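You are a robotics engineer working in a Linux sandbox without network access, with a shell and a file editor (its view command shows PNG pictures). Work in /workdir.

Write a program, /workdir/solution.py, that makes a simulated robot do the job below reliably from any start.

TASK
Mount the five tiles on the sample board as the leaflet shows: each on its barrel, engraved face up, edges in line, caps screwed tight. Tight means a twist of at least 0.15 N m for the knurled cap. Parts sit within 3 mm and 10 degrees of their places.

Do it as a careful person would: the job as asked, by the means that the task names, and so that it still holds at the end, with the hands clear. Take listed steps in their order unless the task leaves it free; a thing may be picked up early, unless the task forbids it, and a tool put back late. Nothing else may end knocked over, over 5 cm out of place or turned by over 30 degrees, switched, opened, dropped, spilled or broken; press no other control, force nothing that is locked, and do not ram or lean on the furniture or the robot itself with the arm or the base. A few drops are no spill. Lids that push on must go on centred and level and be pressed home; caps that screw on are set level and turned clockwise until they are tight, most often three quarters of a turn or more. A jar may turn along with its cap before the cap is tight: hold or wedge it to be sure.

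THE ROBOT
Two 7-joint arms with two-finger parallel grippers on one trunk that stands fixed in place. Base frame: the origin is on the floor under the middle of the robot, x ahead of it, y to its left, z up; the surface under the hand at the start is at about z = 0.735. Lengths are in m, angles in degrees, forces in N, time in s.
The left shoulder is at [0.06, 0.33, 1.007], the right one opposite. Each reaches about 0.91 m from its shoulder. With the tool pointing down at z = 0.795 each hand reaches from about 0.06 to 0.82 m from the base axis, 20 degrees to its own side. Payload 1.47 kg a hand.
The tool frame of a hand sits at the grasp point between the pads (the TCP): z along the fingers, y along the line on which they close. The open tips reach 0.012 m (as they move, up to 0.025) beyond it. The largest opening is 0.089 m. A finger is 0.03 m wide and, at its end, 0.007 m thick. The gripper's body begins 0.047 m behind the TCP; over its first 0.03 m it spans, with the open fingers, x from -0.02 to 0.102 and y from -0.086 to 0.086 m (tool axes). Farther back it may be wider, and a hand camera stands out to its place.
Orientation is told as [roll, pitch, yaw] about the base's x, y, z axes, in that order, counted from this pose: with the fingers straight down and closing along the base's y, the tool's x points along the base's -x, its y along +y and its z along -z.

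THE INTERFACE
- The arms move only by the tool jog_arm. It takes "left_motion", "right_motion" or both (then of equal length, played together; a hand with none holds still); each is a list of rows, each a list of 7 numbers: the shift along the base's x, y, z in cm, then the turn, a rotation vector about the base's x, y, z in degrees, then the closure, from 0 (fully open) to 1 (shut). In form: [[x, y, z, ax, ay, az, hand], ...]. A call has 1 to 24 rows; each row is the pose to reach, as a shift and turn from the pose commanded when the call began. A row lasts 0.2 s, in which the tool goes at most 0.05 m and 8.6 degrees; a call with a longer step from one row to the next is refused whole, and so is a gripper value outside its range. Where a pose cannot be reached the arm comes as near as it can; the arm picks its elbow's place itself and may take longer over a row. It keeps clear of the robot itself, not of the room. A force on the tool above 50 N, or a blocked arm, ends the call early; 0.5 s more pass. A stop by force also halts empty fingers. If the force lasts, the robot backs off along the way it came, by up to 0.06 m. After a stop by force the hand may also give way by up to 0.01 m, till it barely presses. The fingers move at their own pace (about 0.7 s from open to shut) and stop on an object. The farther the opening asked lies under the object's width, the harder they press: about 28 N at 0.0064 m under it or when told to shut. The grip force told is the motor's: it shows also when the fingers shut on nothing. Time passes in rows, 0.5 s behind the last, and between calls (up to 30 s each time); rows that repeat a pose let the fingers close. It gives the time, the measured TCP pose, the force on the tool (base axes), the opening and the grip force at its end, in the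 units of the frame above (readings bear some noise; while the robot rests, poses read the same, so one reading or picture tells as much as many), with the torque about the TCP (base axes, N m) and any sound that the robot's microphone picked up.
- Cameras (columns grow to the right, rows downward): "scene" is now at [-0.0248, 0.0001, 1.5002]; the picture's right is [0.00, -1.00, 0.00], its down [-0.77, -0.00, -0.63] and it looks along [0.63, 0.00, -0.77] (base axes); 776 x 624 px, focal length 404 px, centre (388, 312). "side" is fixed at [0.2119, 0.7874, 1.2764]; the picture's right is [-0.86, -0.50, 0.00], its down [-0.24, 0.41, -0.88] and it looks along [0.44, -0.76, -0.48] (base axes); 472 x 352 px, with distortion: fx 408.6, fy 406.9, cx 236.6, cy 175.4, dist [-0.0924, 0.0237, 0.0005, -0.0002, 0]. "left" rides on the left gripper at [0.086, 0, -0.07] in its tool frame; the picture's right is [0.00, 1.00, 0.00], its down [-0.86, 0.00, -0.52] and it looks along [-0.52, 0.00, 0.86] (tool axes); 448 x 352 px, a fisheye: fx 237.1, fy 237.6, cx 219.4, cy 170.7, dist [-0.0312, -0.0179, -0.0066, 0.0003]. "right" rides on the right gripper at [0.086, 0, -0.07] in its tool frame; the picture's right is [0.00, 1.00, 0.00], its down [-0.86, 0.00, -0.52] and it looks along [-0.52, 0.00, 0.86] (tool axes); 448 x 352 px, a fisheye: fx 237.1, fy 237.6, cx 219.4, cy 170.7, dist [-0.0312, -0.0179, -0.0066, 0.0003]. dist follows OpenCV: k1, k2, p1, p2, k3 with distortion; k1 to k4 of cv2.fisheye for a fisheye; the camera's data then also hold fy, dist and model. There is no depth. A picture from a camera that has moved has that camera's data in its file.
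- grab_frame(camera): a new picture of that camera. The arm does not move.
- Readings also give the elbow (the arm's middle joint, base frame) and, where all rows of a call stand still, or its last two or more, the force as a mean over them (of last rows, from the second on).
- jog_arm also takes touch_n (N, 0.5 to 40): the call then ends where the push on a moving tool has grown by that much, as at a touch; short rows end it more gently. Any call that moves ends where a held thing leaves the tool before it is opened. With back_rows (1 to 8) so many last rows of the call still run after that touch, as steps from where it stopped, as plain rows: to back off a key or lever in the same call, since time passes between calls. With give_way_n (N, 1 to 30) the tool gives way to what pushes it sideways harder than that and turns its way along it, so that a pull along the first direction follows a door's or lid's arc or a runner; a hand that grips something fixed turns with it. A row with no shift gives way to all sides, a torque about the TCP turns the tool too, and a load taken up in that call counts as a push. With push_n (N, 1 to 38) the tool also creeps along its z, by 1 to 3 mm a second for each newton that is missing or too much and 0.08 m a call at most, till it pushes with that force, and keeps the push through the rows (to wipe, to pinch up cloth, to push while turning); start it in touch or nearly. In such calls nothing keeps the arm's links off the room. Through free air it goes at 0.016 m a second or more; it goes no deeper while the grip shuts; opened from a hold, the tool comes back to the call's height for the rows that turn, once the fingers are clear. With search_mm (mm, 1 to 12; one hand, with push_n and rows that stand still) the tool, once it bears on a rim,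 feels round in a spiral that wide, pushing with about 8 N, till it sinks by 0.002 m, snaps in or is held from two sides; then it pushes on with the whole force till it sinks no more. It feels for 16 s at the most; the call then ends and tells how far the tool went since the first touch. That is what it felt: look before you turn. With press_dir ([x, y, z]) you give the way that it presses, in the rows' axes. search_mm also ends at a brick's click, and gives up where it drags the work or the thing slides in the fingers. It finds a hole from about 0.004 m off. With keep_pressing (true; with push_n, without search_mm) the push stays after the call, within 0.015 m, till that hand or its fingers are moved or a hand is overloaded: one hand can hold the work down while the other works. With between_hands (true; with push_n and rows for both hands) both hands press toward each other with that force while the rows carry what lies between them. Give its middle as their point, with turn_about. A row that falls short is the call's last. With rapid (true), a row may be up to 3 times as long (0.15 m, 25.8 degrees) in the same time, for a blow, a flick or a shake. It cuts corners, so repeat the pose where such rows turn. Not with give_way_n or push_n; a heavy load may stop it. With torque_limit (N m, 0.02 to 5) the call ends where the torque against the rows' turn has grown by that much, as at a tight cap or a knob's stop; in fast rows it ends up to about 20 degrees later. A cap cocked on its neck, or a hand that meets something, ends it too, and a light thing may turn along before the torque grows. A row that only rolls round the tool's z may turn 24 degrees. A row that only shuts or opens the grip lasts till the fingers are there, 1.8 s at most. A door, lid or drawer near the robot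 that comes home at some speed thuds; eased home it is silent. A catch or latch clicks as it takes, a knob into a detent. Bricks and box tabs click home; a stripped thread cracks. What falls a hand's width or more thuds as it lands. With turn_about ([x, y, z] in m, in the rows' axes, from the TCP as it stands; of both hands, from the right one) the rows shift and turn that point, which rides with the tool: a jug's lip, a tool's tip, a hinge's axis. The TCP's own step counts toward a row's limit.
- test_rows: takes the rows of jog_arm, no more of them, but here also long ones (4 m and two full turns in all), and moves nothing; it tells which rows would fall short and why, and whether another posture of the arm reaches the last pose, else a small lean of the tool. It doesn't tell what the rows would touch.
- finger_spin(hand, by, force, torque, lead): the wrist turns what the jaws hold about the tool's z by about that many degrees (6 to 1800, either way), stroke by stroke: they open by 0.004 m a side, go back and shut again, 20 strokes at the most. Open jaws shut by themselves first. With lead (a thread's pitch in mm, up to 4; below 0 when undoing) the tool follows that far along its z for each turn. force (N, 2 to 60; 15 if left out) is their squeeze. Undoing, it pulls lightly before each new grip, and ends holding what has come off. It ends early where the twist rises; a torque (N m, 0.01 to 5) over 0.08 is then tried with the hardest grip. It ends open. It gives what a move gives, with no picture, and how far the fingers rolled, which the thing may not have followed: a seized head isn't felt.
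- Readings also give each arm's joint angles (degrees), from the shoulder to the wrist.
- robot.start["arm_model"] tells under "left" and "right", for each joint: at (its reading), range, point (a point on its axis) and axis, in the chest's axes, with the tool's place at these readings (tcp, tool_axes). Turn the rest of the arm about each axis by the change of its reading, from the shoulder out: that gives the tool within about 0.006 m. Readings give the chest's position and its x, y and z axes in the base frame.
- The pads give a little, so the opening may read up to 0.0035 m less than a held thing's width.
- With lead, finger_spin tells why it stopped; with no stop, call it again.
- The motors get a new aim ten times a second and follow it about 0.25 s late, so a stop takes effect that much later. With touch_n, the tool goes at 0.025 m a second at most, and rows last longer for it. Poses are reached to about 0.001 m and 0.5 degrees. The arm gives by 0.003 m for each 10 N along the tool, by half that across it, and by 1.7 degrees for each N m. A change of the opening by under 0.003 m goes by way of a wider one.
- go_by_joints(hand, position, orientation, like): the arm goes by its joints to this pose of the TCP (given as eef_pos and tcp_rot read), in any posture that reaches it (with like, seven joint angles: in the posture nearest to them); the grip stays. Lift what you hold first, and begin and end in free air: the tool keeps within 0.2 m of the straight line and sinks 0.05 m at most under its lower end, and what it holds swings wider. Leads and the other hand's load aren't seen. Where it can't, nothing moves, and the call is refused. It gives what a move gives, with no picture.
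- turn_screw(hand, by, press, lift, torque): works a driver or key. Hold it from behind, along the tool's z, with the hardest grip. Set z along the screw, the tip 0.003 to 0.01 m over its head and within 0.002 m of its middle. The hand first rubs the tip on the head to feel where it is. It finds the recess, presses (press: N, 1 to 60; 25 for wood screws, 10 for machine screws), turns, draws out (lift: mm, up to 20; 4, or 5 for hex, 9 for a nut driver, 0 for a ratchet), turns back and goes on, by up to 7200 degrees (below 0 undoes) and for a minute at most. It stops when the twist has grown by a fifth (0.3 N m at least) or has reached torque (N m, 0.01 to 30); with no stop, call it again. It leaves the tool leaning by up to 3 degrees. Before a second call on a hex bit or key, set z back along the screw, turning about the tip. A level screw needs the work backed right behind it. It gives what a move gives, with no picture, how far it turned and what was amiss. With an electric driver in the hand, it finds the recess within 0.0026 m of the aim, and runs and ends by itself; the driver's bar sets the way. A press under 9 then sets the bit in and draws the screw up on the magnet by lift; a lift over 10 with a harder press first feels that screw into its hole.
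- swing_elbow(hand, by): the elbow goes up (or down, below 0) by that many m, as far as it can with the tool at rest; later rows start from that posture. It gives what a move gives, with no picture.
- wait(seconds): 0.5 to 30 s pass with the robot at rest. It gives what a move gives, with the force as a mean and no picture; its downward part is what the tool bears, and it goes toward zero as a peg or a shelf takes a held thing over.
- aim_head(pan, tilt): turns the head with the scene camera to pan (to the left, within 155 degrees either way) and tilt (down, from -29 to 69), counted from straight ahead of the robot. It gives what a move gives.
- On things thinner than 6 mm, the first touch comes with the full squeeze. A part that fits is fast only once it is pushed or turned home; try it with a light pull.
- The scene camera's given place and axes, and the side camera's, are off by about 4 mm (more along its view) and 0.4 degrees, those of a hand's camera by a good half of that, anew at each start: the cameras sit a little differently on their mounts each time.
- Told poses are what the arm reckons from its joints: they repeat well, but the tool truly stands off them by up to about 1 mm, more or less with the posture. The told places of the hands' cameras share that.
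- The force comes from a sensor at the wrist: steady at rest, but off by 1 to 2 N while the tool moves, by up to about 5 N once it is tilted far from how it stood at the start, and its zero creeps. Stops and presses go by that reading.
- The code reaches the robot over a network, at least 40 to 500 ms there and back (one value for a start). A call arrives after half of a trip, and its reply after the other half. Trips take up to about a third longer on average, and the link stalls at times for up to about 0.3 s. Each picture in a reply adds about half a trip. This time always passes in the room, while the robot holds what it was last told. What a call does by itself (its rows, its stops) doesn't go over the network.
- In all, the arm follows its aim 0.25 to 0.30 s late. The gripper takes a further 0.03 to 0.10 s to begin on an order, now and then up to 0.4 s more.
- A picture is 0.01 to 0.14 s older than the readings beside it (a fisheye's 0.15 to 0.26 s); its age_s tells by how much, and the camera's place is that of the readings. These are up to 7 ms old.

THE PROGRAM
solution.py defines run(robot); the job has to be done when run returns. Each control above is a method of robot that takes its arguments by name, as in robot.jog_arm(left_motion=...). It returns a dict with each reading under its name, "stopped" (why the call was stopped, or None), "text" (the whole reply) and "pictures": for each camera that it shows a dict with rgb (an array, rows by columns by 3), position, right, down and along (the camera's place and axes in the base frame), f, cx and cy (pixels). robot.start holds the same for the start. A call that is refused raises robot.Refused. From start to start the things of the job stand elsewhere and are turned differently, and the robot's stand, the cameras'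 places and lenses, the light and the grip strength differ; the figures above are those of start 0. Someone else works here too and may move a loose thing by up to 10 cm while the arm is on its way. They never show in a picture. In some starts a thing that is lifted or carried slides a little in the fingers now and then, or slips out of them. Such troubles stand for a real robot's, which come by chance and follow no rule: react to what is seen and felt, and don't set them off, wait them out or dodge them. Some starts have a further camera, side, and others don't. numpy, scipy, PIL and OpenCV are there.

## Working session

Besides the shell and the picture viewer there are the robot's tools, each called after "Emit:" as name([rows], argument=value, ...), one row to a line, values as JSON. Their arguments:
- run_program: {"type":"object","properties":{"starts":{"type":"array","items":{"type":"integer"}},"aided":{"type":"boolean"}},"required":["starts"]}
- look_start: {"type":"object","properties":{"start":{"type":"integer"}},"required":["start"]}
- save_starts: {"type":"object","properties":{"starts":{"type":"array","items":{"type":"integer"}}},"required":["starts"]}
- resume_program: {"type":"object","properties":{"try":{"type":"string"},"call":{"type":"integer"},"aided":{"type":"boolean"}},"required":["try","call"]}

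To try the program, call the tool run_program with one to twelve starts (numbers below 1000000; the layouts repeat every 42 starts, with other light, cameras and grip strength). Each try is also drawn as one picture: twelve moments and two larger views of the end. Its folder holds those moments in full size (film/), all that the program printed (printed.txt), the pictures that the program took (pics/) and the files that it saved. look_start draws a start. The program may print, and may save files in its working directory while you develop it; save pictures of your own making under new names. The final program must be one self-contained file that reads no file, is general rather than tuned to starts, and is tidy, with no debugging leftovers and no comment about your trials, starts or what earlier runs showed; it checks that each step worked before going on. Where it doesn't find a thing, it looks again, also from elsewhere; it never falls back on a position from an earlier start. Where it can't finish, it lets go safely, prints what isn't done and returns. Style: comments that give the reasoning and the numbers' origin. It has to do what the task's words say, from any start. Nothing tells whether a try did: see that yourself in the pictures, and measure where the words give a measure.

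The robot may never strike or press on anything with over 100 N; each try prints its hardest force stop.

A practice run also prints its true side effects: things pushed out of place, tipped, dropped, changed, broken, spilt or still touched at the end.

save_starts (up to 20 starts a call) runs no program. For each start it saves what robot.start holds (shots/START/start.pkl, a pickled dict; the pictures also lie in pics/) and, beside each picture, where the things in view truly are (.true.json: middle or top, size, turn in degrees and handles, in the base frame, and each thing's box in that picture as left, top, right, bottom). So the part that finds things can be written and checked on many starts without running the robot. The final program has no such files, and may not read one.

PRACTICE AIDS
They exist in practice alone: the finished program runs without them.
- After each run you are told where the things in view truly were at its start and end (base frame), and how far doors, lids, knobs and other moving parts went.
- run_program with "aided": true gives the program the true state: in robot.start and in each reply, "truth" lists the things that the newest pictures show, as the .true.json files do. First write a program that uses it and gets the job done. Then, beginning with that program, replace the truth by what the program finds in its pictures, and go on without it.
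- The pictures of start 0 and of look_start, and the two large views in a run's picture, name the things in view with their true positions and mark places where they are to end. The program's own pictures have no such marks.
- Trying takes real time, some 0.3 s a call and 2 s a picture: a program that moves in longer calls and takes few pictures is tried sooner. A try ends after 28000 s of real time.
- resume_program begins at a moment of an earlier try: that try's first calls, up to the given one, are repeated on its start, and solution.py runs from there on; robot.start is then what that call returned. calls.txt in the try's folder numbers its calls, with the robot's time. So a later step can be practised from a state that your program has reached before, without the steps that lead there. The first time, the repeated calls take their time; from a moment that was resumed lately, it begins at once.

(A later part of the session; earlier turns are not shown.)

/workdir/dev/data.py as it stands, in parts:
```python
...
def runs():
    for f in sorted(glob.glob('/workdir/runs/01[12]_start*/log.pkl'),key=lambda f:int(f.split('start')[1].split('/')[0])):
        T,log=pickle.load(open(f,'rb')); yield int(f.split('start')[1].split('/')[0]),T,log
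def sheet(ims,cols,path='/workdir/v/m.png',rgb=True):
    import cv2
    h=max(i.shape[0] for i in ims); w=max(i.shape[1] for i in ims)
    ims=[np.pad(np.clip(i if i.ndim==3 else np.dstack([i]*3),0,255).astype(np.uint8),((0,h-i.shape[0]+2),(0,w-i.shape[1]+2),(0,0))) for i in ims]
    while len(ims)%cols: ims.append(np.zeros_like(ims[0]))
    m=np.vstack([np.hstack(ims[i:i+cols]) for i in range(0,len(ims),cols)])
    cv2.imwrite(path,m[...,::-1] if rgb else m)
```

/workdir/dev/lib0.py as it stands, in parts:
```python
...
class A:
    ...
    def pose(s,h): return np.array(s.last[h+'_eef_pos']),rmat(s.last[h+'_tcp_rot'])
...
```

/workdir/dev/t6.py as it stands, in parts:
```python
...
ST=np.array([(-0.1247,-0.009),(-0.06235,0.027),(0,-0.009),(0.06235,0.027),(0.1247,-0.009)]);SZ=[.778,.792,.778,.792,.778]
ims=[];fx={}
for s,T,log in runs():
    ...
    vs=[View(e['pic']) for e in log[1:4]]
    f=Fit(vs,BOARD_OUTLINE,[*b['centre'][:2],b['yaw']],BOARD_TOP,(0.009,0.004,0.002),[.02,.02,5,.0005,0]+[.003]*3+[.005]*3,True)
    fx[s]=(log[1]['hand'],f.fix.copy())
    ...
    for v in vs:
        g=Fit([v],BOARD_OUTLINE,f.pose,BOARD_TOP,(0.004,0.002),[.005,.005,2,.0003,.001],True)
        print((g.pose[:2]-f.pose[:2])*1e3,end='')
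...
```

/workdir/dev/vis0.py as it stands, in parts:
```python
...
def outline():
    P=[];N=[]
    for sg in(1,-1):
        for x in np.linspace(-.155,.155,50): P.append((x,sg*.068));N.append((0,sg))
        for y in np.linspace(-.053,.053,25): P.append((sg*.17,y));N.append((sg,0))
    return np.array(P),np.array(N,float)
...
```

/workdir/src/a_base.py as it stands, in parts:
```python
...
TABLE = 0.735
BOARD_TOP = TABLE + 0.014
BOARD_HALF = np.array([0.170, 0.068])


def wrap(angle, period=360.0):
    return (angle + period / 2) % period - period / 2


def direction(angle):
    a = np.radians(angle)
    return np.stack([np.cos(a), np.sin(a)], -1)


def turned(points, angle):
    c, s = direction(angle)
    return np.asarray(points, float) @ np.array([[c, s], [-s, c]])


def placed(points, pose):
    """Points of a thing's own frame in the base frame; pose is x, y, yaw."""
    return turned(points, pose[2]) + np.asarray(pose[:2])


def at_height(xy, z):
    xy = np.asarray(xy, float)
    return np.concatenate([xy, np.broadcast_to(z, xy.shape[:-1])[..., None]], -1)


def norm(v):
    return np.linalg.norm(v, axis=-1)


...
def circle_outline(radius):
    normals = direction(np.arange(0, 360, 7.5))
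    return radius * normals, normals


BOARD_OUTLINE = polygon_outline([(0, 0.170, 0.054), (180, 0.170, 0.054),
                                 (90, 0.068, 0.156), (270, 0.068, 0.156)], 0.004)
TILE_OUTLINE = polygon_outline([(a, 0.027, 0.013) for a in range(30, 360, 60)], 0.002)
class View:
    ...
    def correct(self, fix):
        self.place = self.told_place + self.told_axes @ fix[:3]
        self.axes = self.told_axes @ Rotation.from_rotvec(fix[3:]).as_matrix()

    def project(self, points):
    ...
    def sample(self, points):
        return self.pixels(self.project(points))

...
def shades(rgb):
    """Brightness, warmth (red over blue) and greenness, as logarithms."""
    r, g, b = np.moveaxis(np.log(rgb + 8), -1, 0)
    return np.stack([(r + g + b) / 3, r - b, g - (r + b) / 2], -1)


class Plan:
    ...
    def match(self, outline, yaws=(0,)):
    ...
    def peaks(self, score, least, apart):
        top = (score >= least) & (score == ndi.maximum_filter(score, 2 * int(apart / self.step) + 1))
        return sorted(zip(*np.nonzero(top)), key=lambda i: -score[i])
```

View /workdir/v/m.png

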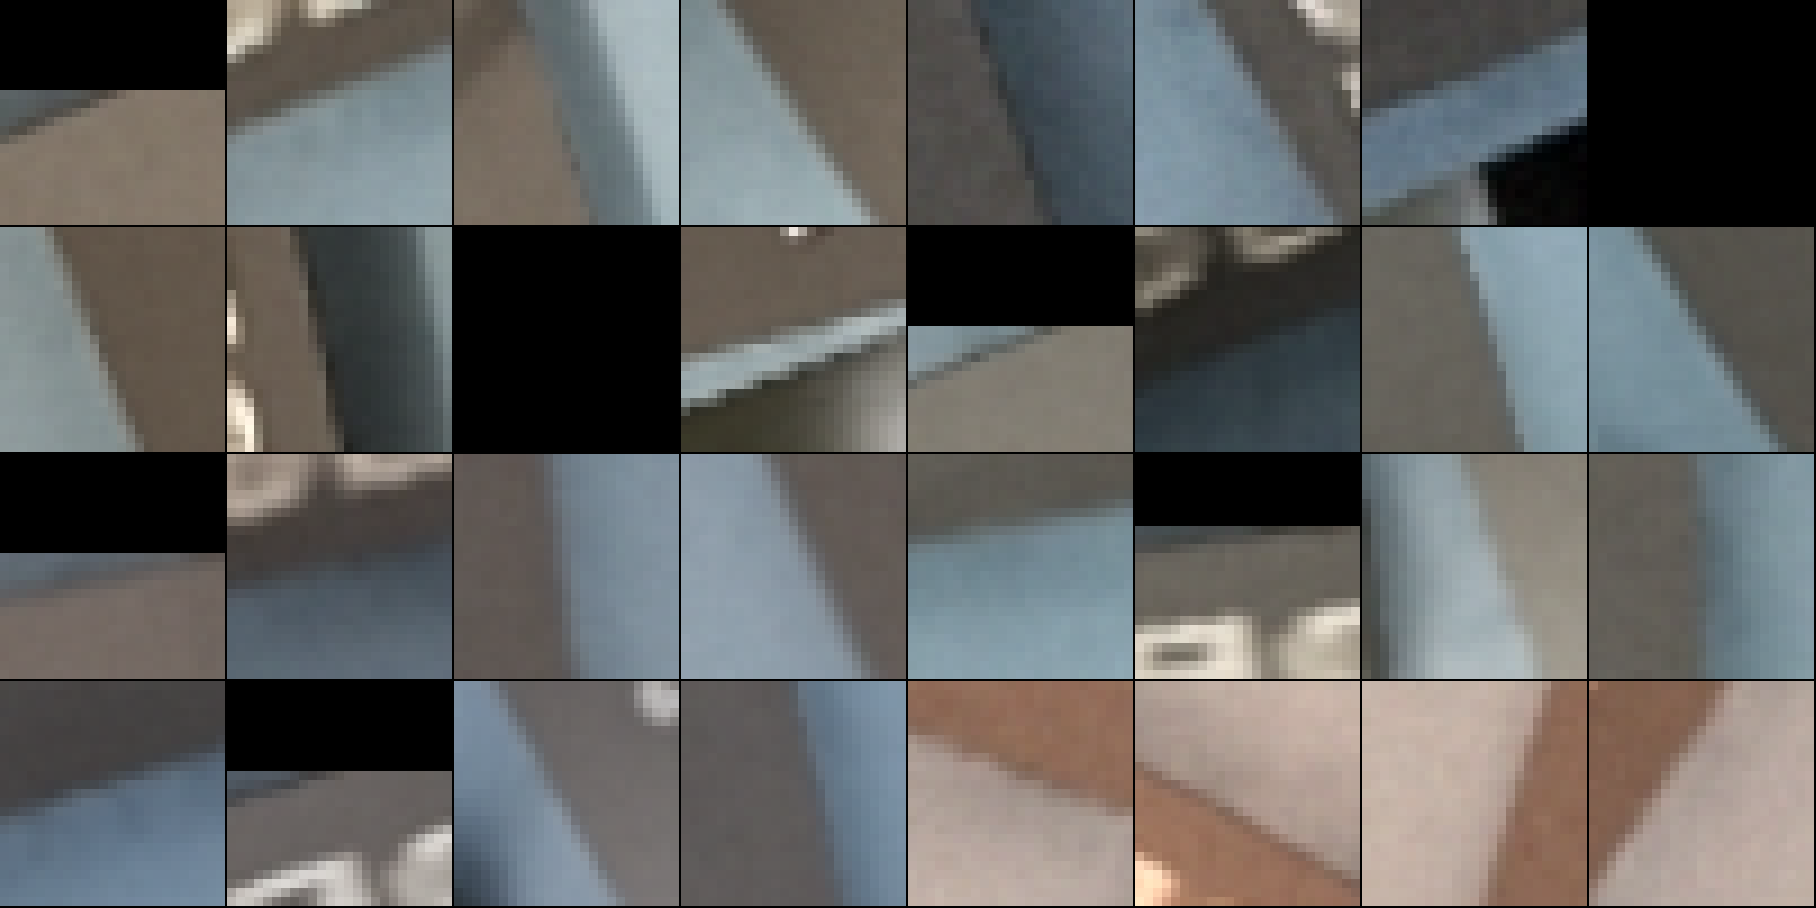

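```bash
cd /workdir && cat > src/b_fit.py <<'E'


def find_edges(view, points, normals, reach, to_table):
    """The strongest colour step within `reach` of each outline point, across the outline."""
    pixels = view.project(points)
    along = view.project(points + at_height(turned(normals, 90) * 1e-3, 0)) - pixels
    along /= norm(along)[:, None] + 1e-9
    across = turned(along, 90)
    per_mm = np.sum((view.project(points + at_height(normals * 1e-3, 0)) - pixels) * across, 1)
    across *= np.sign(per_mm)[:, None]
    width = np.clip(abs(per_mm) * reach * 1e3, 1.5, 14)
    s = np.arange(-width.max() - 3, width.max() + 3, 0.25)
    lines = pixels[:, None] + s[:, None] * across[:, None]
    samples = [view.pixels(lines + k * along[:, None]) for k in (-1, 0, 1)]
    profile, usable = sum(rgb for rgb, _ in samples) / 3, samples[1][1]
    slope = ndi.gaussian_filter1d(profile, 2.5, axis=1, order=1)
    if to_table and usable[:, 0].any():
        inside = profile[usable[:, 0], 0] + 1
        slope = 3 * (slope[..., 2] - np.median(inside[:, 2] / inside[:, 0]) * slope[..., 0])
    else:
        slope = norm(slope)
    top = (slope == ndi.maximum_filter1d(slope, 3, axis=1)) & (abs(s) <= width[:, None])
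    best = np.argmax(slope * top * (1 - 0.5 * (s / width[:, None]) ** 2), 1).clip(8, len(s) - 9)
    each = np.arange(len(points))
    before, peak, after = (slope[each, best + k] for k in (-1, 0, 1))
    offset = s[best] + 0.125 * (before - after) / np.minimum(before - 2 * peak + after, -1e-6)
    seen = usable[each, np.argmin(abs(s))] & usable[each, best - 8] & usable[each, best + 8]
    return pixels + offset[:, None] * across, across, seen, seen & top[each, best] & (peak > 0.5)


class Fit:
    """An outline laid onto the edges in one or more views."""

    def __init__(self, views, outline, pose, z, reaches, spread, board=False):
        self.outline, self.z = outline, z
        spread = np.r_[spread, np.zeros(11 - len(spread))]
        free = spread > 0
        first = np.r_[pose, np.zeros(8)]
        state = first.copy()
        step = np.zeros(free.sum())

        def misfits(step):
            state[free] = first[free] + step * spread[free]
            found = []
            for view, (pixels, across, _, good) in zip(views, edges):
                if free[5]:
                    view.correct(state[5:])
                found.append(np.sum((view.project(self.points(state)[good]) - pixels[good]) * across[good], 1))
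            return np.concatenate(found)

        for reach in reaches:
            points, normals = self.points(state), turned(outline[1], state[2])
            edges = [find_edges(view, points, normals, reach, board and reach > FINE) for view in views]
            if board:
                for view, (_, _, seen, good) in zip(views, edges):
                    away = np.sum((points - view.place)[:, :2] * normals, 1) > 0
                    seen &= away
                    good &= away
            soft = 400 * reach
            result = least_squares(lambda step: np.r_[soft * np.arctan(misfits(step) / soft), step], step)
            step = result.x
            off = misfits(step)
        self.pose, self.grown, self.raised, self.fix = state[:3], state[3], state[4], state[5:]
        self.seen = sum(e[2].sum() for e in edges)
        self.agree = np.sum(abs(off) < 0.8) / max(self.seen, 1)
        self.doubt = np.sqrt(np.diag(np.linalg.inv(result.jac.T @ result.jac))[:2]) * spread[:2]

    def points(self, state):
        return at_height(placed(self.outline[0] + state[3] * self.outline[1], state), self.z + state[4])
E
sed -i 's/^ims=\[\];fx={}/ims=[];fx={};FINE=float(sys.argv[1])/; s/\[.02,.02,5,.0005,0\]/[.02,.02,5,.0002,0]/; s/\[.005,.005,2,.0003,.001\]/[.005,.005,2,.0002,.0005]/' dev/t6.py; python3 dev/t6.py 0; python3 dev/t6.py 0.0025
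```

```text
1 left [0.18 0.57] 0.2 fix [ 1.43  1.84 -0.18] [-0.12 -0.01 -0.01] grow 0.08 470 1.0 0.07 [ 0.01 -0.05][ 0.01 -0.07][-0.02  0.34]
3 left [-0.38 -0.85] 0.2 fix [ 0.11  3.69 -1.69] [-0.19 -0.03 -0.02] grow -0.01 477 1.0 0.06 [ 0.02 -0.03][-0.01 -0.01][0.03 0.25]
4 left [-0.09  0.28] 0.2 fix [-1.16  3.04 -3.74] [-0.2   0.14  0.11] grow -0.01 493 0.99 0.07 [0.1  0.08][ 0.33 -0.1 ][-0.14  0.05]
9 left [ 1.36 -1.59] -0.1 fix [ 2.14 -1.51  0.78] [-0.07  0.12  0.04] grow 0.24 495 0.98 0.08 [-0.17 -0.02][ 0.49 -0.05][ 0.1  -0.04]
47 left [-0.33 -0.91] 0.1 fix [ 0.76 -0.36  1.12] [-0.07 -0.15 -0.09] grow 0.07 473 1.0 0.06 [-0. -0.][-0.   -0.04][0.   0.34]
48 left [-0.86 -0.07] -0.1 fix [-1.08  0.29 -1.76] [-0.37  0.06  0.05] grow 0.14 470 1.0 0.06 [ 0.05 -0.3 ][-0.02 -0.02][0.12 0.43]
50 left [-0.11 -0.25] -0.2 fix [ 1.21 -0.8   1.65] [-0.09 -0.11 -0.08] grow 0.06 471 1.0 0.07 [-0.01 -0.42][-0.03  0.02][ 0.04 -0.02]
54 left [-0.21 -0.28] -0.3 fix [1.15 3.2  2.25] [-0.15 -0.11 -0.08] grow 0.05 462 0.98 0.07 [-0.11 -0.08][-0.26 -0.02][0.26 0.12]
57 left [ 0.52 -0.05] -0.4 fix [-0.43  1.56 -2.64] [-0.28 -0.14 -0.08] grow 0.16 472 1.0 0.06 [ 0.02 -0.18][-0.03 -0.1 ][0.05 0.34]
59 left [ 0.32 -1.18] 0.3 fix [ 0.59  3.78 -0.54] [-0.22 -0.15 -0.09] grow 0.16 463 1.0 0.07 [ 0.03 -0.17][-0.02 -0.12][0.04 0.32]
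61 left [ 0.09 -0.28] 0.2 fix [-0.55 -0.02  3.72] [-0.13  0.05  0.02] grow 0.08 467 1.0 0.06 [ 0.01 -0.34][-0.03  0.09][0.05 0.11]
63 right [ 1.31 -0.46] -0.4 fix [-0.19  1.24 -7.79] [-0.13  0.2   0.12] grow 0.09 482 0.97 0.07 [ 0.02 -0.07][-0.03  0.  ][ 0.02 -0.08]
67 left [0.14 0.37] -0.1 fix [0.27 0.47 0.97] [0.05 0.11 0.07] grow -0.07 486 1.0 0.06 [0.11 0.01][ 0.08 -0.04][-0.26 -0.13]
69 left [-0.5  -0.78] -0.7 fix [ 2.01 -0.02 -3.87] [ 0.01 -0.02 -0.03] grow 0.11 477 1.0 0.06 [-0.01 -0.07][-0.03 -0.02][0.14 0.16]
70 left [1.76 0.49] 0.1 fix [ 1.12  0.38 -1.93] [-0.25  0.23  0.13] grow 0.03 496 0.99 0.08 [ 0.09 -0.08][ 0.24 -0.13][-0.28 -0.06]
73 left [-0.03 -0.13] 0.2 fix [ 0.42 -1.43  2.07] [-0.07  0.12  0.07] grow 0.09 472 1.0 0.06 [-0.06  0.  ][0.24 0.07][-0.07 -0.03]
1 left [-0.02  0.43] 0.1 fix [ 1.6   2.41 -0.04] [ 0.03 -0.01 -0.01] grow -0.07 471 0.85 0.19 [ 0.24 -0.2 ][ 0.1  -0.14][-0.18 -0.6 ]
3 left [-0.34 -0.87] 0.1 fix [-0.04  3.43 -1.47] [-0.25 -0.01 -0.01] grow 0.22 477 0.98 0.07 [ 0.03 -0.21][-0.02 -0.02][0.05 0.5 ]
4 left [-0.16  0.39] 0.2 fix [-0.83  2.55 -3.75] [-0.24  0.11  0.09] grow -0.55 494 0.9 0.09 [ 0.17 -0.03][-0.31 -0.01][-0.28  0.04]
9 left [ 0.83 -0.81] -0.1 fix [ 1.71 -1.23  0.63] [-0.02  0.2   0.12] grow -0.42 497 0.96 0.1 [ 0.22 -0.19][-0.29  0.05][-0.03 -0.08]
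47 left [-0.31 -0.94] 0.1 fix [ 0.69 -0.5   1.18] [-0.11 -0.14 -0.08] grow 0.24 473 0.98 0.06 [ 0.01 -0.13][-0.01 -0.04][0.01 0.56]
48 left [-0.71 -0.08] -0.1 fix [-1.23  0.1  -1.65] [-0.41  0.08  0.06] grow 0.41 471 0.94 0.07 [ 0.06 -0.51][-0.15 -0.06][0.17 0.77]
50 left [-0.01 -0.26] -0.2 fix [ 0.95 -1.05  1.71] [-0.15 -0.07 -0.05] grow 0.29 470 0.96 0.07 [-0.04 -0.69][-0.03 -0.01][0.05 0.25]
54 left [-0.2  -0.31] -0.3 fix [1.28 2.79 2.48] [-0.23 -0.13 -0.09] grow 0.19 461 0.92 0.07 [-0.35 -0.22][0.01 0.03][0.41 0.14]
57 left [ 0.7  -0.07] -0.4 fix [-0.54  1.02 -2.81] [-0.37 -0.12 -0.06] grow 0.24 472 0.9 0.07 [ 0.02 -0.29][-0.48 -0.09][0.09 0.59]
59 left [-0.25 -1.12] 0.3 fix [ 0.67  4.31 -0.12] [-0.05 -0.19 -0.11] grow -0.29 465 0.85 0.08 [ 0.83 -1.2 ][ 0.03 -0.17][-0.  -0.1]
61 left [ 0.31 -0.29] 0.2 fix [-0.51 -0.23  3.77] [-0.19  0.03  0.01] grow 0.33 466 0.93 0.07 [ 0.03 -0.64][-0.18  0.09][0.08 0.45]
63 right [ 1.36 -0.51] -0.4 fix [-0.17  1.13 -7.72] [-0.16  0.2   0.12] grow 0.19 482 0.94 0.07 [ 0.04 -0.17][-0.03  0.01][0.   0.03]
67 left [0.27 0.18] -0.0 fix [0.27 0.21 1.  ] [-0.    0.11  0.07] grow 0.11 485 0.94 0.07 [ 0.02 -0.02][ 0.17 -0.01][-0.3  -0.05]
69 left [-0.64 -0.77] -0.9 fix [ 1.99 -0.33 -3.69] [ 0.02  0.01 -0.  ] grow -0.33 479 0.89 0.1 [0.18 0.14][-0.09 -0.06][0.42 0.01]
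70 left [1.84 0.39] 0.1 fix [ 1.17  0.24 -2.06] [-0.27  0.22  0.12] grow 0.28 496 0.94 0.08 [-0.02 -0.01][ 0.45 -0.14][-0.28  0.06]
73 left [ 0.12 -0.4 ] 0.2 fix [ 0.57 -1.87  2.02] [-0.15  0.1   0.06] grow 0.22 471 0.94 0.07 [-0.35 -0.13][0.4  0.08][-0.2  -0.08]
```

```bash
cd /workdir && python3 - <<'E'
s=open('src/b_fit.py').read()
s=s.replace("board and reach > FINE","board")
open('src/b_fit.py','w').write(s)
E
python3 dev/t6.py 0 >/dev/null; cat > dev/t8.py <<'E'
exec(open('/workdir/src/a_base.py').read()+open('/workdir/src/b_fit.py').read())
import sys,time; sys.path.insert(0,'/workdir/dev'); from data import *
np.set_printoptions(precision=2,suppress=True,linewidth=200)
fx=pickle.load(open('/workdir/dev/fix.pkl','rb'))
F={};ims=[]
for s,T,log in runs():
    for e in log[4:]:
        if e['hand']!=fx[s][0]: continue
        k=e['kind']; v=View(e['pic'],fx[s][1]); c=e['pose'][0][:2]
        tile='tile' in k['name']; z=0.743 if tile else 0.749
        P=Plan(v,c,0.05,0.001,z)
        if tile:
            sc,yw=P.match(TILE_OUTLINE,range(0,60,5)); i=P.peaks(sc,0.5,0.01)[0]
            f=Fit([v],TILE_OUTLINE,[*P.xy[i],yw[i]],z,(0.002,0.0012),[.005,.005,5,.0003])
            ex=[wrap(f.pose[2]-k['yaw'],60)]
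        else:
            rs=(0.011,0.012,0.0133); ms=np.array([P.match(circle_outline(r))[0] for r in rs]); sc=ms.max(0); i=[i for i in P.peaks(sc,0.5,0.01) if norm(P.xy[i]-c)<0.022][0]
            r=rs[np.argmax(ms[:,i[0],i[1]])]
            f=Fit([v],circle_outline(r),[*P.xy[i],0],z,(0.002,0.0012),[.005,.005,0,.002]); ex=[(r+f.grown)*1e3]
        top=k['foot_top_z'][1]; xy=v.place[:2]+(f.pose[:2]-v.place[:2])*(v.place[2]-top)/(v.place[2]-z)
        d=(xy-k['centre'][:2])@e['pose'][1][:2,:2]*1e3
        F.setdefault(k['name'],[]).append([*d,f.grown*1e3,f.agree,*ex])
        Q=Plan(v,f.pose[:2],0.04 if tile else 0.024,0.0005 if tile else 0.0003,z); im=Q.rgb.copy()
        for p in ((f.points(np.r_[f.pose,f.grown,0])[:,:2]-Q.xy[0,0])/Q.step)[::2]: cv2.circle(im,tuple(np.round(p).astype(int)),1,(255,0,255),-1)
        ims.append(im)
for k in sorted(F): a=np.array(F[k]); print(k,len(a),'\n   ',a.min(0),np.median(a,0),a.max(0))
sheet(ims,11)
E
python3 dev/t8.py
```

```text
black tile 1 
    [ 0.53  2.77  0.29  0.82 -0.44] [ 0.53  2.77  0.29  0.82 -0.44] [ 0.53  2.77  0.29  0.82 -0.44]
knurled cap 32 
    [-1.25 -2.08 -1.07  0.67  9.93] [ 0.29  0.3  -0.46  0.83 10.54] [ 1.74  1.62 -0.13  1.   10.87]
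red tile 6 
    [-0.9  -2.05 -0.19  0.81 -0.57] [ 0.08  0.53 -0.03  0.98 -0.16] [1.51 1.08 0.47 1.   0.31]
short barrel 7 
    [-1.24 -0.45 -0.67  0.81 11.33] [-0.21  0.13 -0.18  1.   11.81] [ 0.7   0.95  0.8   1.   12.05]
tall barrel 11 
    [-1.48 -1.28 -0.41  0.81 12.81] [ 0.15  0.74 -0.16  0.96 13.07] [ 1.24  1.23  0.81  1.   13.36]
teal tile 11 
    [-1.14 -0.99 -0.09  0.67 -0.79] [-0.39 -0.26 -0.01  0.77 -0.24] [1.57 1.04 0.54 0.92 0.34]
white tile 12 
    [-1.51 -2.02 -0.02  0.83 -0.65] [-0.25 -0.39  0.23  1.   -0.09] [1.11 0.71 0.46 1.   0.22]
```

View /workdir/v/m.png

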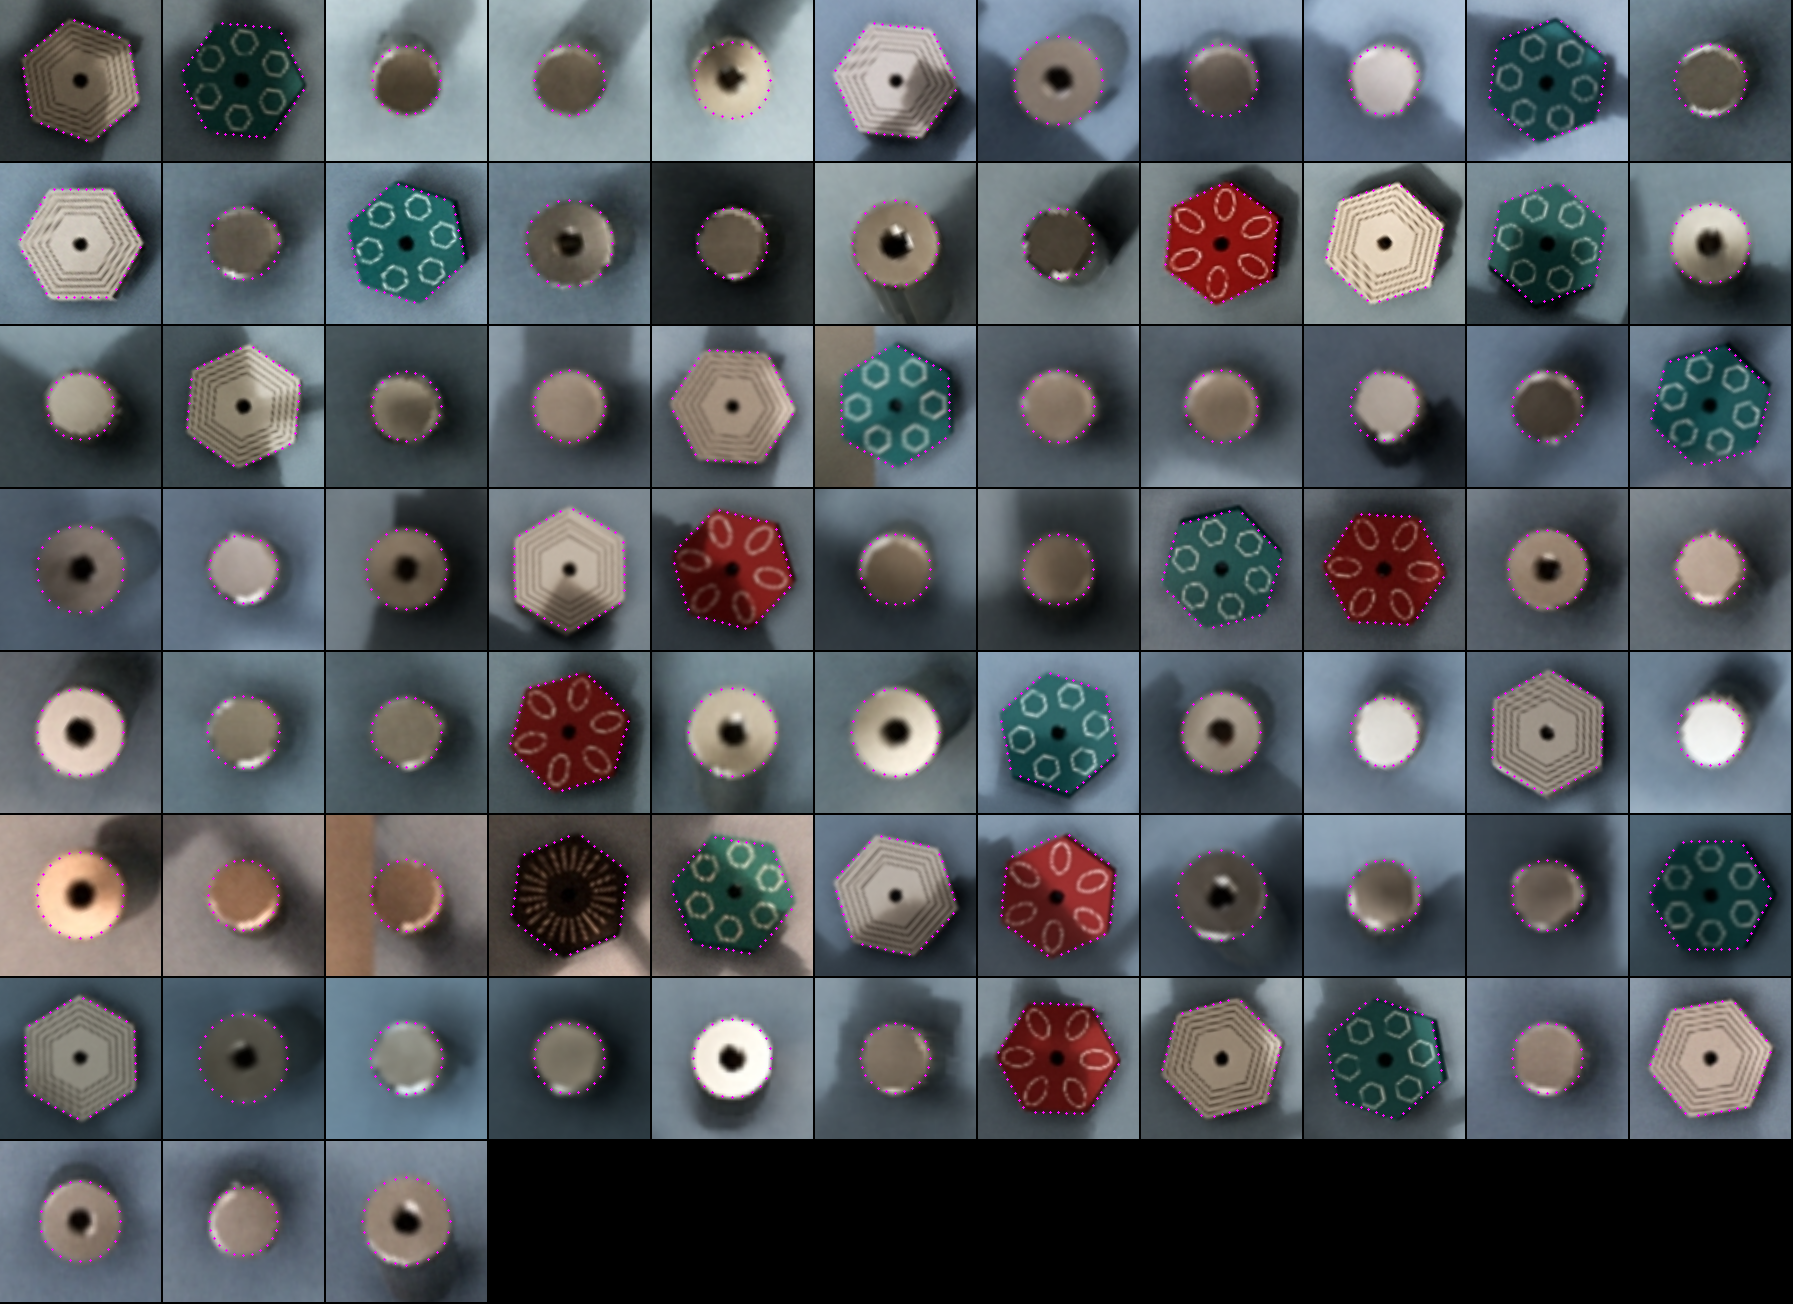

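```bash
cd /workdir && cat > src/c_see.py <<'E'


TILE_SHADES = {"white": (0.35, 0.38, -0.01), "beige": (0.10, 0.85, 0.07), "black": (-0.92, 0.38, -0.03),
               "red": (-0.63, 1.30, -0.52), "teal": (-0.50, -0.42, 0.33), None: (0, 0, 0)}
HEIGHT = {"short barrel": 0.014, "tall barrel": 0.028, "cap": 0.014, None: 0.028, **dict.fromkeys(TILES, 0.008)}
WIDTH = {"short barrel": 0.024, "tall barrel": 0.024, "cap": 0.022, None: 0.024, **dict.fromkeys(TILES, 0.054)}
RIM = {"short barrel": 0.0119, "tall barrel": 0.0119, "cap": 0.0105}


class Part:
    def __init__(self, kind, xy, yaw=0.0):
        self.kind, self.xy, self.yaw = kind, np.array(xy, float), yaw
        self.sure = False

    @property
    def radius(self):
        return 0.031 if self.kind in TILES else 0.012


def outline_of(kind):
    return TILE_OUTLINE if kind in TILES else circle_outline(RIM[kind])


def ring(view, xy, radii, z):
    """Shades in 36 directions round a point, each the median over the radii."""
    rgb, usable = view.sample(at_height(xy + np.array(radii)[:, None, None] * direction(np.arange(0, 360, 10)), z))
    return shades(np.median(rgb, 0)), usable.all(0)


def contrast(view, xy, inner, outer, z):
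    (inside, a), (outside, b) = ring(view, xy, inner, z), ring(view, xy, outer, z)
    return np.median((inside - outside)[a & b], 0) if np.sum(a & b) >= 12 else np.zeros(3)


def tile_colour(view, xy, z):
    seen = contrast(view, xy, np.arange(0.008, 0.025, 0.002), (0.039, 0.041, 0.043), z)
    return min(TILE_SHADES, key=lambda name: norm((seen - TILE_SHADES[name]) * (0.5, 1, 2)))


def board_distance(xy, board):
    return np.max(abs(turned(xy - board[:2], -board[2])) - BOARD_HALF, -1)


def lettering_in_front(view, board):
    """How much brighter the front margin is than the back one, where the lettering would be."""
    x, y = np.meshgrid(np.linspace(-0.08, 0.08, 80), np.linspace(0.048, 0.060, 7))
    bright = []
    for side in (-1, 1):
        rgb, usable = view.sample(at_height(placed(np.stack([x, side * y], -1), board), BOARD_TOP))
        strip = np.where(usable, shades(rgb)[..., 0], np.nan)[:, usable.all(0)]
        bright.append(np.median(np.ptp(strip, axis=0)) if strip.size else 0)
    return bright[0] - bright[1]


class Survey:
    """The table as the head camera shows it."""

    def __init__(self, view):
        self.view = view
        self.plan = plan = Plan(view, (0.68, 0.1), (0.5, 0.85), 0.002, TABLE + 0.006)
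        tint = cv2.GaussianBlur(plan.shades[..., 1:], (0, 0), 1.5)
        middle = plan.usable & (abs(plan.xy - (0.6, 0.1)) < (0.2, 0.45)).all(-1)
        usual = np.median(tint[middle], 0)
        for _ in range(2):
            self.bare = self.largest(plan.usable & (norm(tint - usual) < 0.13))
            weight = self.bare.astype(np.float32)[..., None]
            usual = cv2.blur(tint * weight, (61, 61)) / (cv2.blur(weight, (61, 61))[..., None] + 1e-6)
        self.warmer = (tint - usual)[..., 0]
        table = np.zeros(self.bare.shape, np.uint8)
        cv2.fillConvexPoly(table, cv2.convexHull(cv2.findNonZero(self.bare.astype(np.uint8))), 1)
        self.table = table > 0

    @staticmethod
    def largest(mask):
        labels, count = ndi.label(mask)
        return labels == 1 + np.argmax(np.bincount(labels.ravel(), minlength=2)[1:])

    def at(self, image, xy):
        column, row = np.moveaxis((np.asarray(xy) - self.plan.xy[0, 0]) / self.plan.step, -1, 0)
        return ndi.map_coordinates(image, [np.atleast_1d(row), np.atleast_1d(column)], order=0,
                                   mode="nearest").reshape(np.shape(row))

    def find_board(self):
        plan = Plan(self.view, (0.62, 0.1), (0.42, 0.6), 0.003, BOARD_TOP, blur=1.3)
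        score, yaw = plan.match(BOARD_OUTLINE, range(0, 180, 3))
        points, normals = BOARD_OUTLINE
        for i in plan.peaks(score, 0.45, 0.03):
            pose = np.r_[plan.xy[i], yaw[i]]
            inside, outside = (self.at(self.bare, placed(points + d * normals, pose)).mean() for d in (-0.02, 0.025))
            if inside < 0.1 and outside > 0.6:
                pose = Fit([self.view], BOARD_OUTLINE, pose, BOARD_TOP, (0.008, 0.004), (0.01, 0.01, 3), True).pose
                return pose + (0, 0, 180 * (lettering_in_front(self.view, pose) < 0))
        return None

    def map_room(self, board):
        """Finds the leaflet's foot and the distance of every spot to the big things and the table's edge."""
        off_board = board_distance(self.plan.xy, board) > 0.03
        covered = ndi.binary_fill_holes(self.table & ~self.bare & off_board).astype(np.uint8)
        big = cv2.morphologyEx(covered, cv2.MORPH_OPEN, cv2.getStructuringElement(cv2.MORPH_ELLIPSE, (45, 45)))
        big = cv2.dilate(big, np.ones((15, 15), np.uint8)) & covered
        self.to_clutter = cv2.distanceTransform(1 - big, cv2.DIST_L2, 5) * self.plan.step
        self.to_edge = cv2.distanceTransform(self.table.astype(np.uint8), cv2.DIST_L2, 5) * self.plan.step
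        hull = cv2.convexHull(cv2.findNonZero(self.largest(big).astype(np.uint8)))
        corners = cv2.approxPolyDP(hull, 6, True)[:, 0] * self.plan.step + self.plan.xy[0, 0]
        sides = zip(corners, np.roll(corners, 1, 0))
        a, b = max(sides, key=lambda s: abs(s[1][1] - s[0][1]) * ((s[0][0] + s[1][0]) / 2 < corners[:, 0].mean()))
        self.leaflet = np.r_[(a + b) / 2, wrap(np.degrees(np.arctan2(*(b - a)[::-1])) - 90, 180)]
        self.leaflet_half = max(norm(b - a) / 2, 0.21)

    def open_table(self, xy, board, margin):
        return ((self.at(self.to_clutter, xy) > margin) & (self.at(self.to_edge, xy) > 0)
                & (board_distance(xy, board) > margin))

    def find_parts(self, board):
        plan, parts = self.plan, []
        score, yaw = plan.match(TILE_OUTLINE, range(0, 60, 10))
        for i in plan.peaks(score, 0.5, 0.02):
            colour = self.open_table(plan.xy[i], board, 0.015) and tile_colour(self.view, plan.xy[i], TABLE + 0.008)
            if colour and all(p.kind != colour and norm(p.xy - plan.xy[i]) > 0.045 for p in parts):
                parts.append(Part(colour, plan.xy[i], yaw[i]))
        spots = self.warmer - ndi.grey_opening(self.warmer, size=21)
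        for i in plan.peaks(cv2.GaussianBlur(spots, (0, 0), 2), 0.08, 0.012):
            xy = plan.xy[i] + (self.view.place[:2] - plan.xy[i]) * 0.012 / (self.view.place[2] - TABLE)
            if self.open_table(xy, board, 0.008) and all(norm(p.xy - xy) > p.radius + 0.008 for p in parts):
                parts.append(Part(None, xy))
        return parts


def parts_in_view(view, centre, half, floor=TABLE):
    """Upright parts round a point, as a hand camera shows them, the surest first."""
    parts = []
    z = floor + 0.008
    plan = Plan(view, centre, half + 0.035, 0.001, z)
    score, yaw = plan.match(TILE_OUTLINE, range(0, 60, 5))
    for i in plan.peaks(score, 0.55, 0.03):
        colour = tile_colour(view, plan.xy[i], z)
        if colour:
            fit = Fit([view], TILE_OUTLINE, [*plan.xy[i], yaw[i]], z, (0.002, 0.0012), (0.005, 0.005, 5, 0.0003))
            parts.append(Part(colour, fit.pose[:2], fit.pose[2]))

    z = floor + 0.014
    plan = Plan(view, centre, half + 0.035, 0.001, z)
    nearer = (view.place[2] - z) / (view.place[2] - z - 0.014)
    radii = {"cap": RIM["cap"], "short barrel": RIM["short barrel"], "tall barrel": RIM["tall barrel"] * nearer}
    scores = np.array([plan.match(circle_outline(r))[0] for r in radii.values()])
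    for i in plan.peaks(scores.max(0), 0.55, 0.006):
        if any(norm(p.xy - plan.xy[i]) < p.radius + 0.008 for p in parts):
            continue
        if contrast(view, plan.xy[i], (0.006, 0.007, 0.008, 0.009), (0.016, 0.018, 0.020), z)[1] < 0.1:
            continue
        radius = list(radii.values())[np.argmax(scores[:, i[0], i[1]])]
        fit = Fit([view], circle_outline(radius), [*plan.xy[i], 0], z, (0.002, 0.0012), (0.005, 0.005, 0, 0.002))
        xy = fit.pose[:2]
        bore = np.median(ring(view, xy, (0.0005, 0.001, 0.0015), z)[0][:, 0])
        face = np.percentile(ring(view, xy, (0.006, 0.007, 0.008), z)[0][:, 0], 25)
        if bore > face - 0.5:
            parts.append(Part("cap", xy))
        elif radius + fit.grown < (radii["short barrel"] + radii["tall barrel"]) / 2:
            parts.append(Part("short barrel", xy))
        else:
            parts.append(Part("tall barrel", view.place[:2] + (xy - view.place[:2]) / nearer))
    return [p for p in parts if abs(p.xy - centre).max() <= half]
E
python3 - <<'E'
s=open('/workdir/src/a_base.py').read()
s=s.replace("BOARD_HALF = np.array([0.170, 0.068])\n",'''BOARD_HALF = np.array([0.170, 0.068])
STUDS = {"white": (-0.1247, -0.009), "beige": (0.0, -0.009), "black": (0.1247, -0.009),
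         "red": (-0.06235, 0.027), "teal": (0.06235, 0.027)}
TILES = tuple(STUDS)
''')
open('/workdir/src/a_base.py','w').write(s)
E
cat > dev/t9.py <<'E'
exec(''.join(open('/workdir/src/'+f).read() for f in('a_base.py','b_fit.py','c_see.py')))
import sys,time; sys.path.insert(0,'/workdir/dev'); from data import *
np.set_printoptions(precision=3,suppress=True,linewidth=200)
fx=pickle.load(open('/workdir/dev/fix.pkl','rb'))
ims=[];errs=[]
for s,T,log in runs():
    t0=time.time(); b=T[0]; tb=np.r_[b['centre'][:2],b['yaw']]
    v=View(log[0]['pic']); S=Survey(v); B=S.find_board()
    let=lettering_in_front(v,tb); lh=[round(float(lettering_in_front(View(e['pic'],fx[s][1]),tb)),2) for e in log[1:4]]
    f=Fit([v],BOARD_OUTLINE,tb,BOARD_TOP,(0.025,0.008,0.004),[0,0,0,0,0,.004,.004,.008,.007,.007,.007],True)
    S=Survey(v); S.map_room(tb); ps=S.find_parts(tb)
    e=[];extra=[]
    for p in ps:
        t=min(T[1:],key=lambda t:norm(p.xy-t['centre'][:2])); d=norm(p.xy-t['centre'][:2])
        if d>0.025 or (p.kind or 'x') not in (t['name'].split()[0] if 'tile' in t['name'] else 'x'): extra.append((p.kind,p.xy))
        else: e.append(d)
    lf=min(-turned(np.array(t['centre'][:2])-S.leaflet[:2],-S.leaflet[2])[0] for t in T[1:] if abs(turned(np.array(t['centre'][:2])-S.leaflet[:2],-S.leaflet[2])[1])<0.25)
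    print(s,B-tb,'let',round(let,2),round(lettering_in_front(View(log[0]['pic']),B),2),lh,'n',len(e),'max',round(max(e)*1e3),'extra',extra,'leaf',S.leaflet,round(S.leaflet_half,3),round(lf,3),round(time.time()-t0,1))
    im=S.plan.rgb.copy(); im[S.to_clutter==0]*=(1,.5,.5); im[~S.table]*=.4
    px=lambda q:tuple(np.round((q-S.plan.xy[0,0])/S.plan.step).astype(int))
    for p in ps: cv2.circle(im,px(p.xy),int(p.radius/.002)+3,(255,255,0),1)
    cv2.line(im,px(placed([0,-S.leaflet_half],S.leaflet)),px(placed([0,S.leaflet_half],S.leaflet)),(0,255,0),2)
    ims.append(cv2.resize(im.transpose(1,0,2)[::-1,::-1],None,fx=.55,fy=.55,interpolation=cv2.INTER_AREA))
sheet(ims,4)
E
python3 dev/t9.py
```

```text
1 [ -0.001   0.    359.929] let 0.65 0.71 [0.67, 0.61, 0.62] n 15 max 11 extra [(None, array([0.466, 0.768])), (None, array([ 0.606, -0.074])), (None, array([0.812, 0.54 ])), (None, array([ 1.076, -0.411]))] leaf [ 0.873  0.175 -8.683] 0.21 0.18 1.1
3 [  0.002   0.011 360.507] let 0.58 0.59 [0.73, 0.56, 0.54] n 15 max 11 extra [(None, array([ 0.925, -0.518])), (None, array([0.929, 0.667]))] leaf [ 0.638  0.032 -2.752] 0.21 0.124 1.0
4 [0.009 0.003 0.559] let 0.88 0.69 [0.82, 0.76, 0.82] n 15 max 13 extra [(None, array([0.61 , 0.429])), (None, array([1.084, 0.618])), (None, array([ 1.073, -0.563])), (None, array([1.124, 0.362]))] leaf [0.883 0.056 2.998] 0.21 0.077 1.0
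9 [  0.001  -0.004 360.141] let 0.92 0.72 [0.69, 0.76, 0.81] n 15 max 14 extra [(None, array([ 0.643, -0.425])), (None, array([ 1.075, -0.508]))] leaf [0.891 0.092 0.278] 0.21 0.117 1.0
47 [  0.002   0.007 360.35 ] let 0.74 0.63 [0.88, 0.69, 0.7] n 15 max 10 extra [(None, array([0.476, 0.756])), (None, array([0.698, 0.173])), (None, array([ 1.029, -0.467])), (None, array([0.866, 0.63 ])), (None, array([1.027, 0.715]))] leaf [0.827 0.077 4.145] 0.21 0.041 1.0
48 [ -0.002   0.003 360.058] let 0.52 0.65 [0.73, 0.62, 0.73] n 15 max 12 extra [(None, array([0.46 , 0.772])), (None, array([0.455, 0.8  ])), (None, array([0.778, 0.438])), (None, array([0.492, 0.8  ])), (None, array([ 1.077, -0.413]))] leaf [0.84  0.164 9.462] 0.21 0.069 1.0
50 [0.012 0.014 0.119] let -0.73 0.65 [0.63, 0.59, 0.64] n 15 max 11 extra [(None, array([0.919, 0.634])), (None, array([ 1.084, -0.468])), (None, array([ 0.836, -0.014]))] leaf [ 0.884  0.182 -9.913] 0.21 0.076 1.0
54 [  0.006   0.003 360.163] let 0.79 0.71 [0.8, 0.6, 0.58] n 16 max 25 extra [(None, array([0.263, 0.492])), (None, array([ 0.503, -0.364])), (None, array([0.265, 0.372])), (None, array([ 0.285, -0.559])), (None, array([0.263, 0.526])), (None, array([0.265, 0.199])), (None, array([0.265, 0.071])), (None, array([0.267, 0.122])), (None, array([ 0.267, -0.035])), (None, array([ 0.371, -0.559])), (None, array([ 0.267, -0.073])), (None, array([ 0.267, -0.114])), (None, array([0.265, 0.014])), (None, array([0.265, 0.254])), (None, array([ 0.271, -0.482])), (None, array([0.265, 0.331])), (None, array([0.265, 0.291])), (None, array([0.322, 0.75 ])), (None, array([ 0.519, -0.508])), (None, array([ 0.932, -0.458])), (None, array([ 0.448, -0.516])), (None, array([ 0.249, -0.523])), (None, array([ 0.472, -0.518]))] leaf [0.723 0.058 6.854] 0.21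 0.041 1.0
57 [  0.      0.01  359.533] let 0.61 0.64 [0.78, 0.75, 0.79] n 15 max 9 extra [(None, array([ 1.079, -0.51 ])), (None, array([1.075, 0.674]))] leaf [  0.844   0.061 -18.178] 0.212 0.296 1.0
59 [ 0.001 -0.01   0.428] let 1.01 0.95 [0.68, 0.66, 0.68] n 15 max 10 extra [(None, array([ 0.61 , -0.143])), (None, array([0.464, 0.778])), (None, array([ 1.027, -0.417])), (None, array([0.866, 0.581])), (None, array([1.031, 0.772]))] leaf [  0.788   0.155 -11.041] 0.21 0.088 1.0
61 [-0.008  0.     0.502] let 0.95 0.94 [0.63, 0.64, 0.64] n 15 max 10 extra [(None, array([0.466, 0.766])), (None, array([0.32 , 0.774])), (None, array([ 0.923, -0.411])), (None, array([0.929, 0.766]))] leaf [0.742 0.233 3.869] 0.21 0.115 1.0
63 [-0.005 -0.001 -0.461] let 1.02 0.95 [0.4, 0.48, 0.53] n 15 max 14 extra [(None, array([ 0.671, -0.173])), (None, array([ 0.98 , -0.512])), (None, array([0.976, 0.669]))] leaf [0.796 0.088 7.193] 0.21 0.093 1.0
67 [  0.015  -0.    359.561] let 0.81 0.73 [0.81, 0.64, 0.67] n 15 max 13 extra [(None, array([0.458, 0.774])), (None, array([0.698, 0.685])), (None, array([ 1.082, -0.417])), (None, array([ 1.124, -0.224]))] leaf [ 0.9    0.375 -4.223] 0.326 0.161 1.0
69 [ 0.003 -0.002 -0.177] let 0.74 0.56 [0.74, 0.68, 0.72] n 15 max 10 extra [(None, array([ 1.032, -0.506]))] leaf [ 0.799  0.02  -5.821] 0.21 0.165 1.0
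70 [  0.001  -0.004 360.097] let 0.7 0.54 [0.55, 0.63, 0.85] n 15 max 9 extra [(None, array([0.752, 0.219])), (None, array([ 1.076, -0.561]))] leaf [0.878 0.081 3.318] 0.21 0.08 1.0
73 [-0.002  0.009  0.3  ] let 1.06 1.01 [0.67, 0.72, 0.71] n 15 max 10 extra [(None, array([0.716, 0.291])), (None, array([ 1.027, -0.567])), (None, array([ 0.887, -0.451])), (None, array([1.029, 0.614]))] leaf [ 0.852  0.222 -4.185] 0.329 0.105 1.0
```

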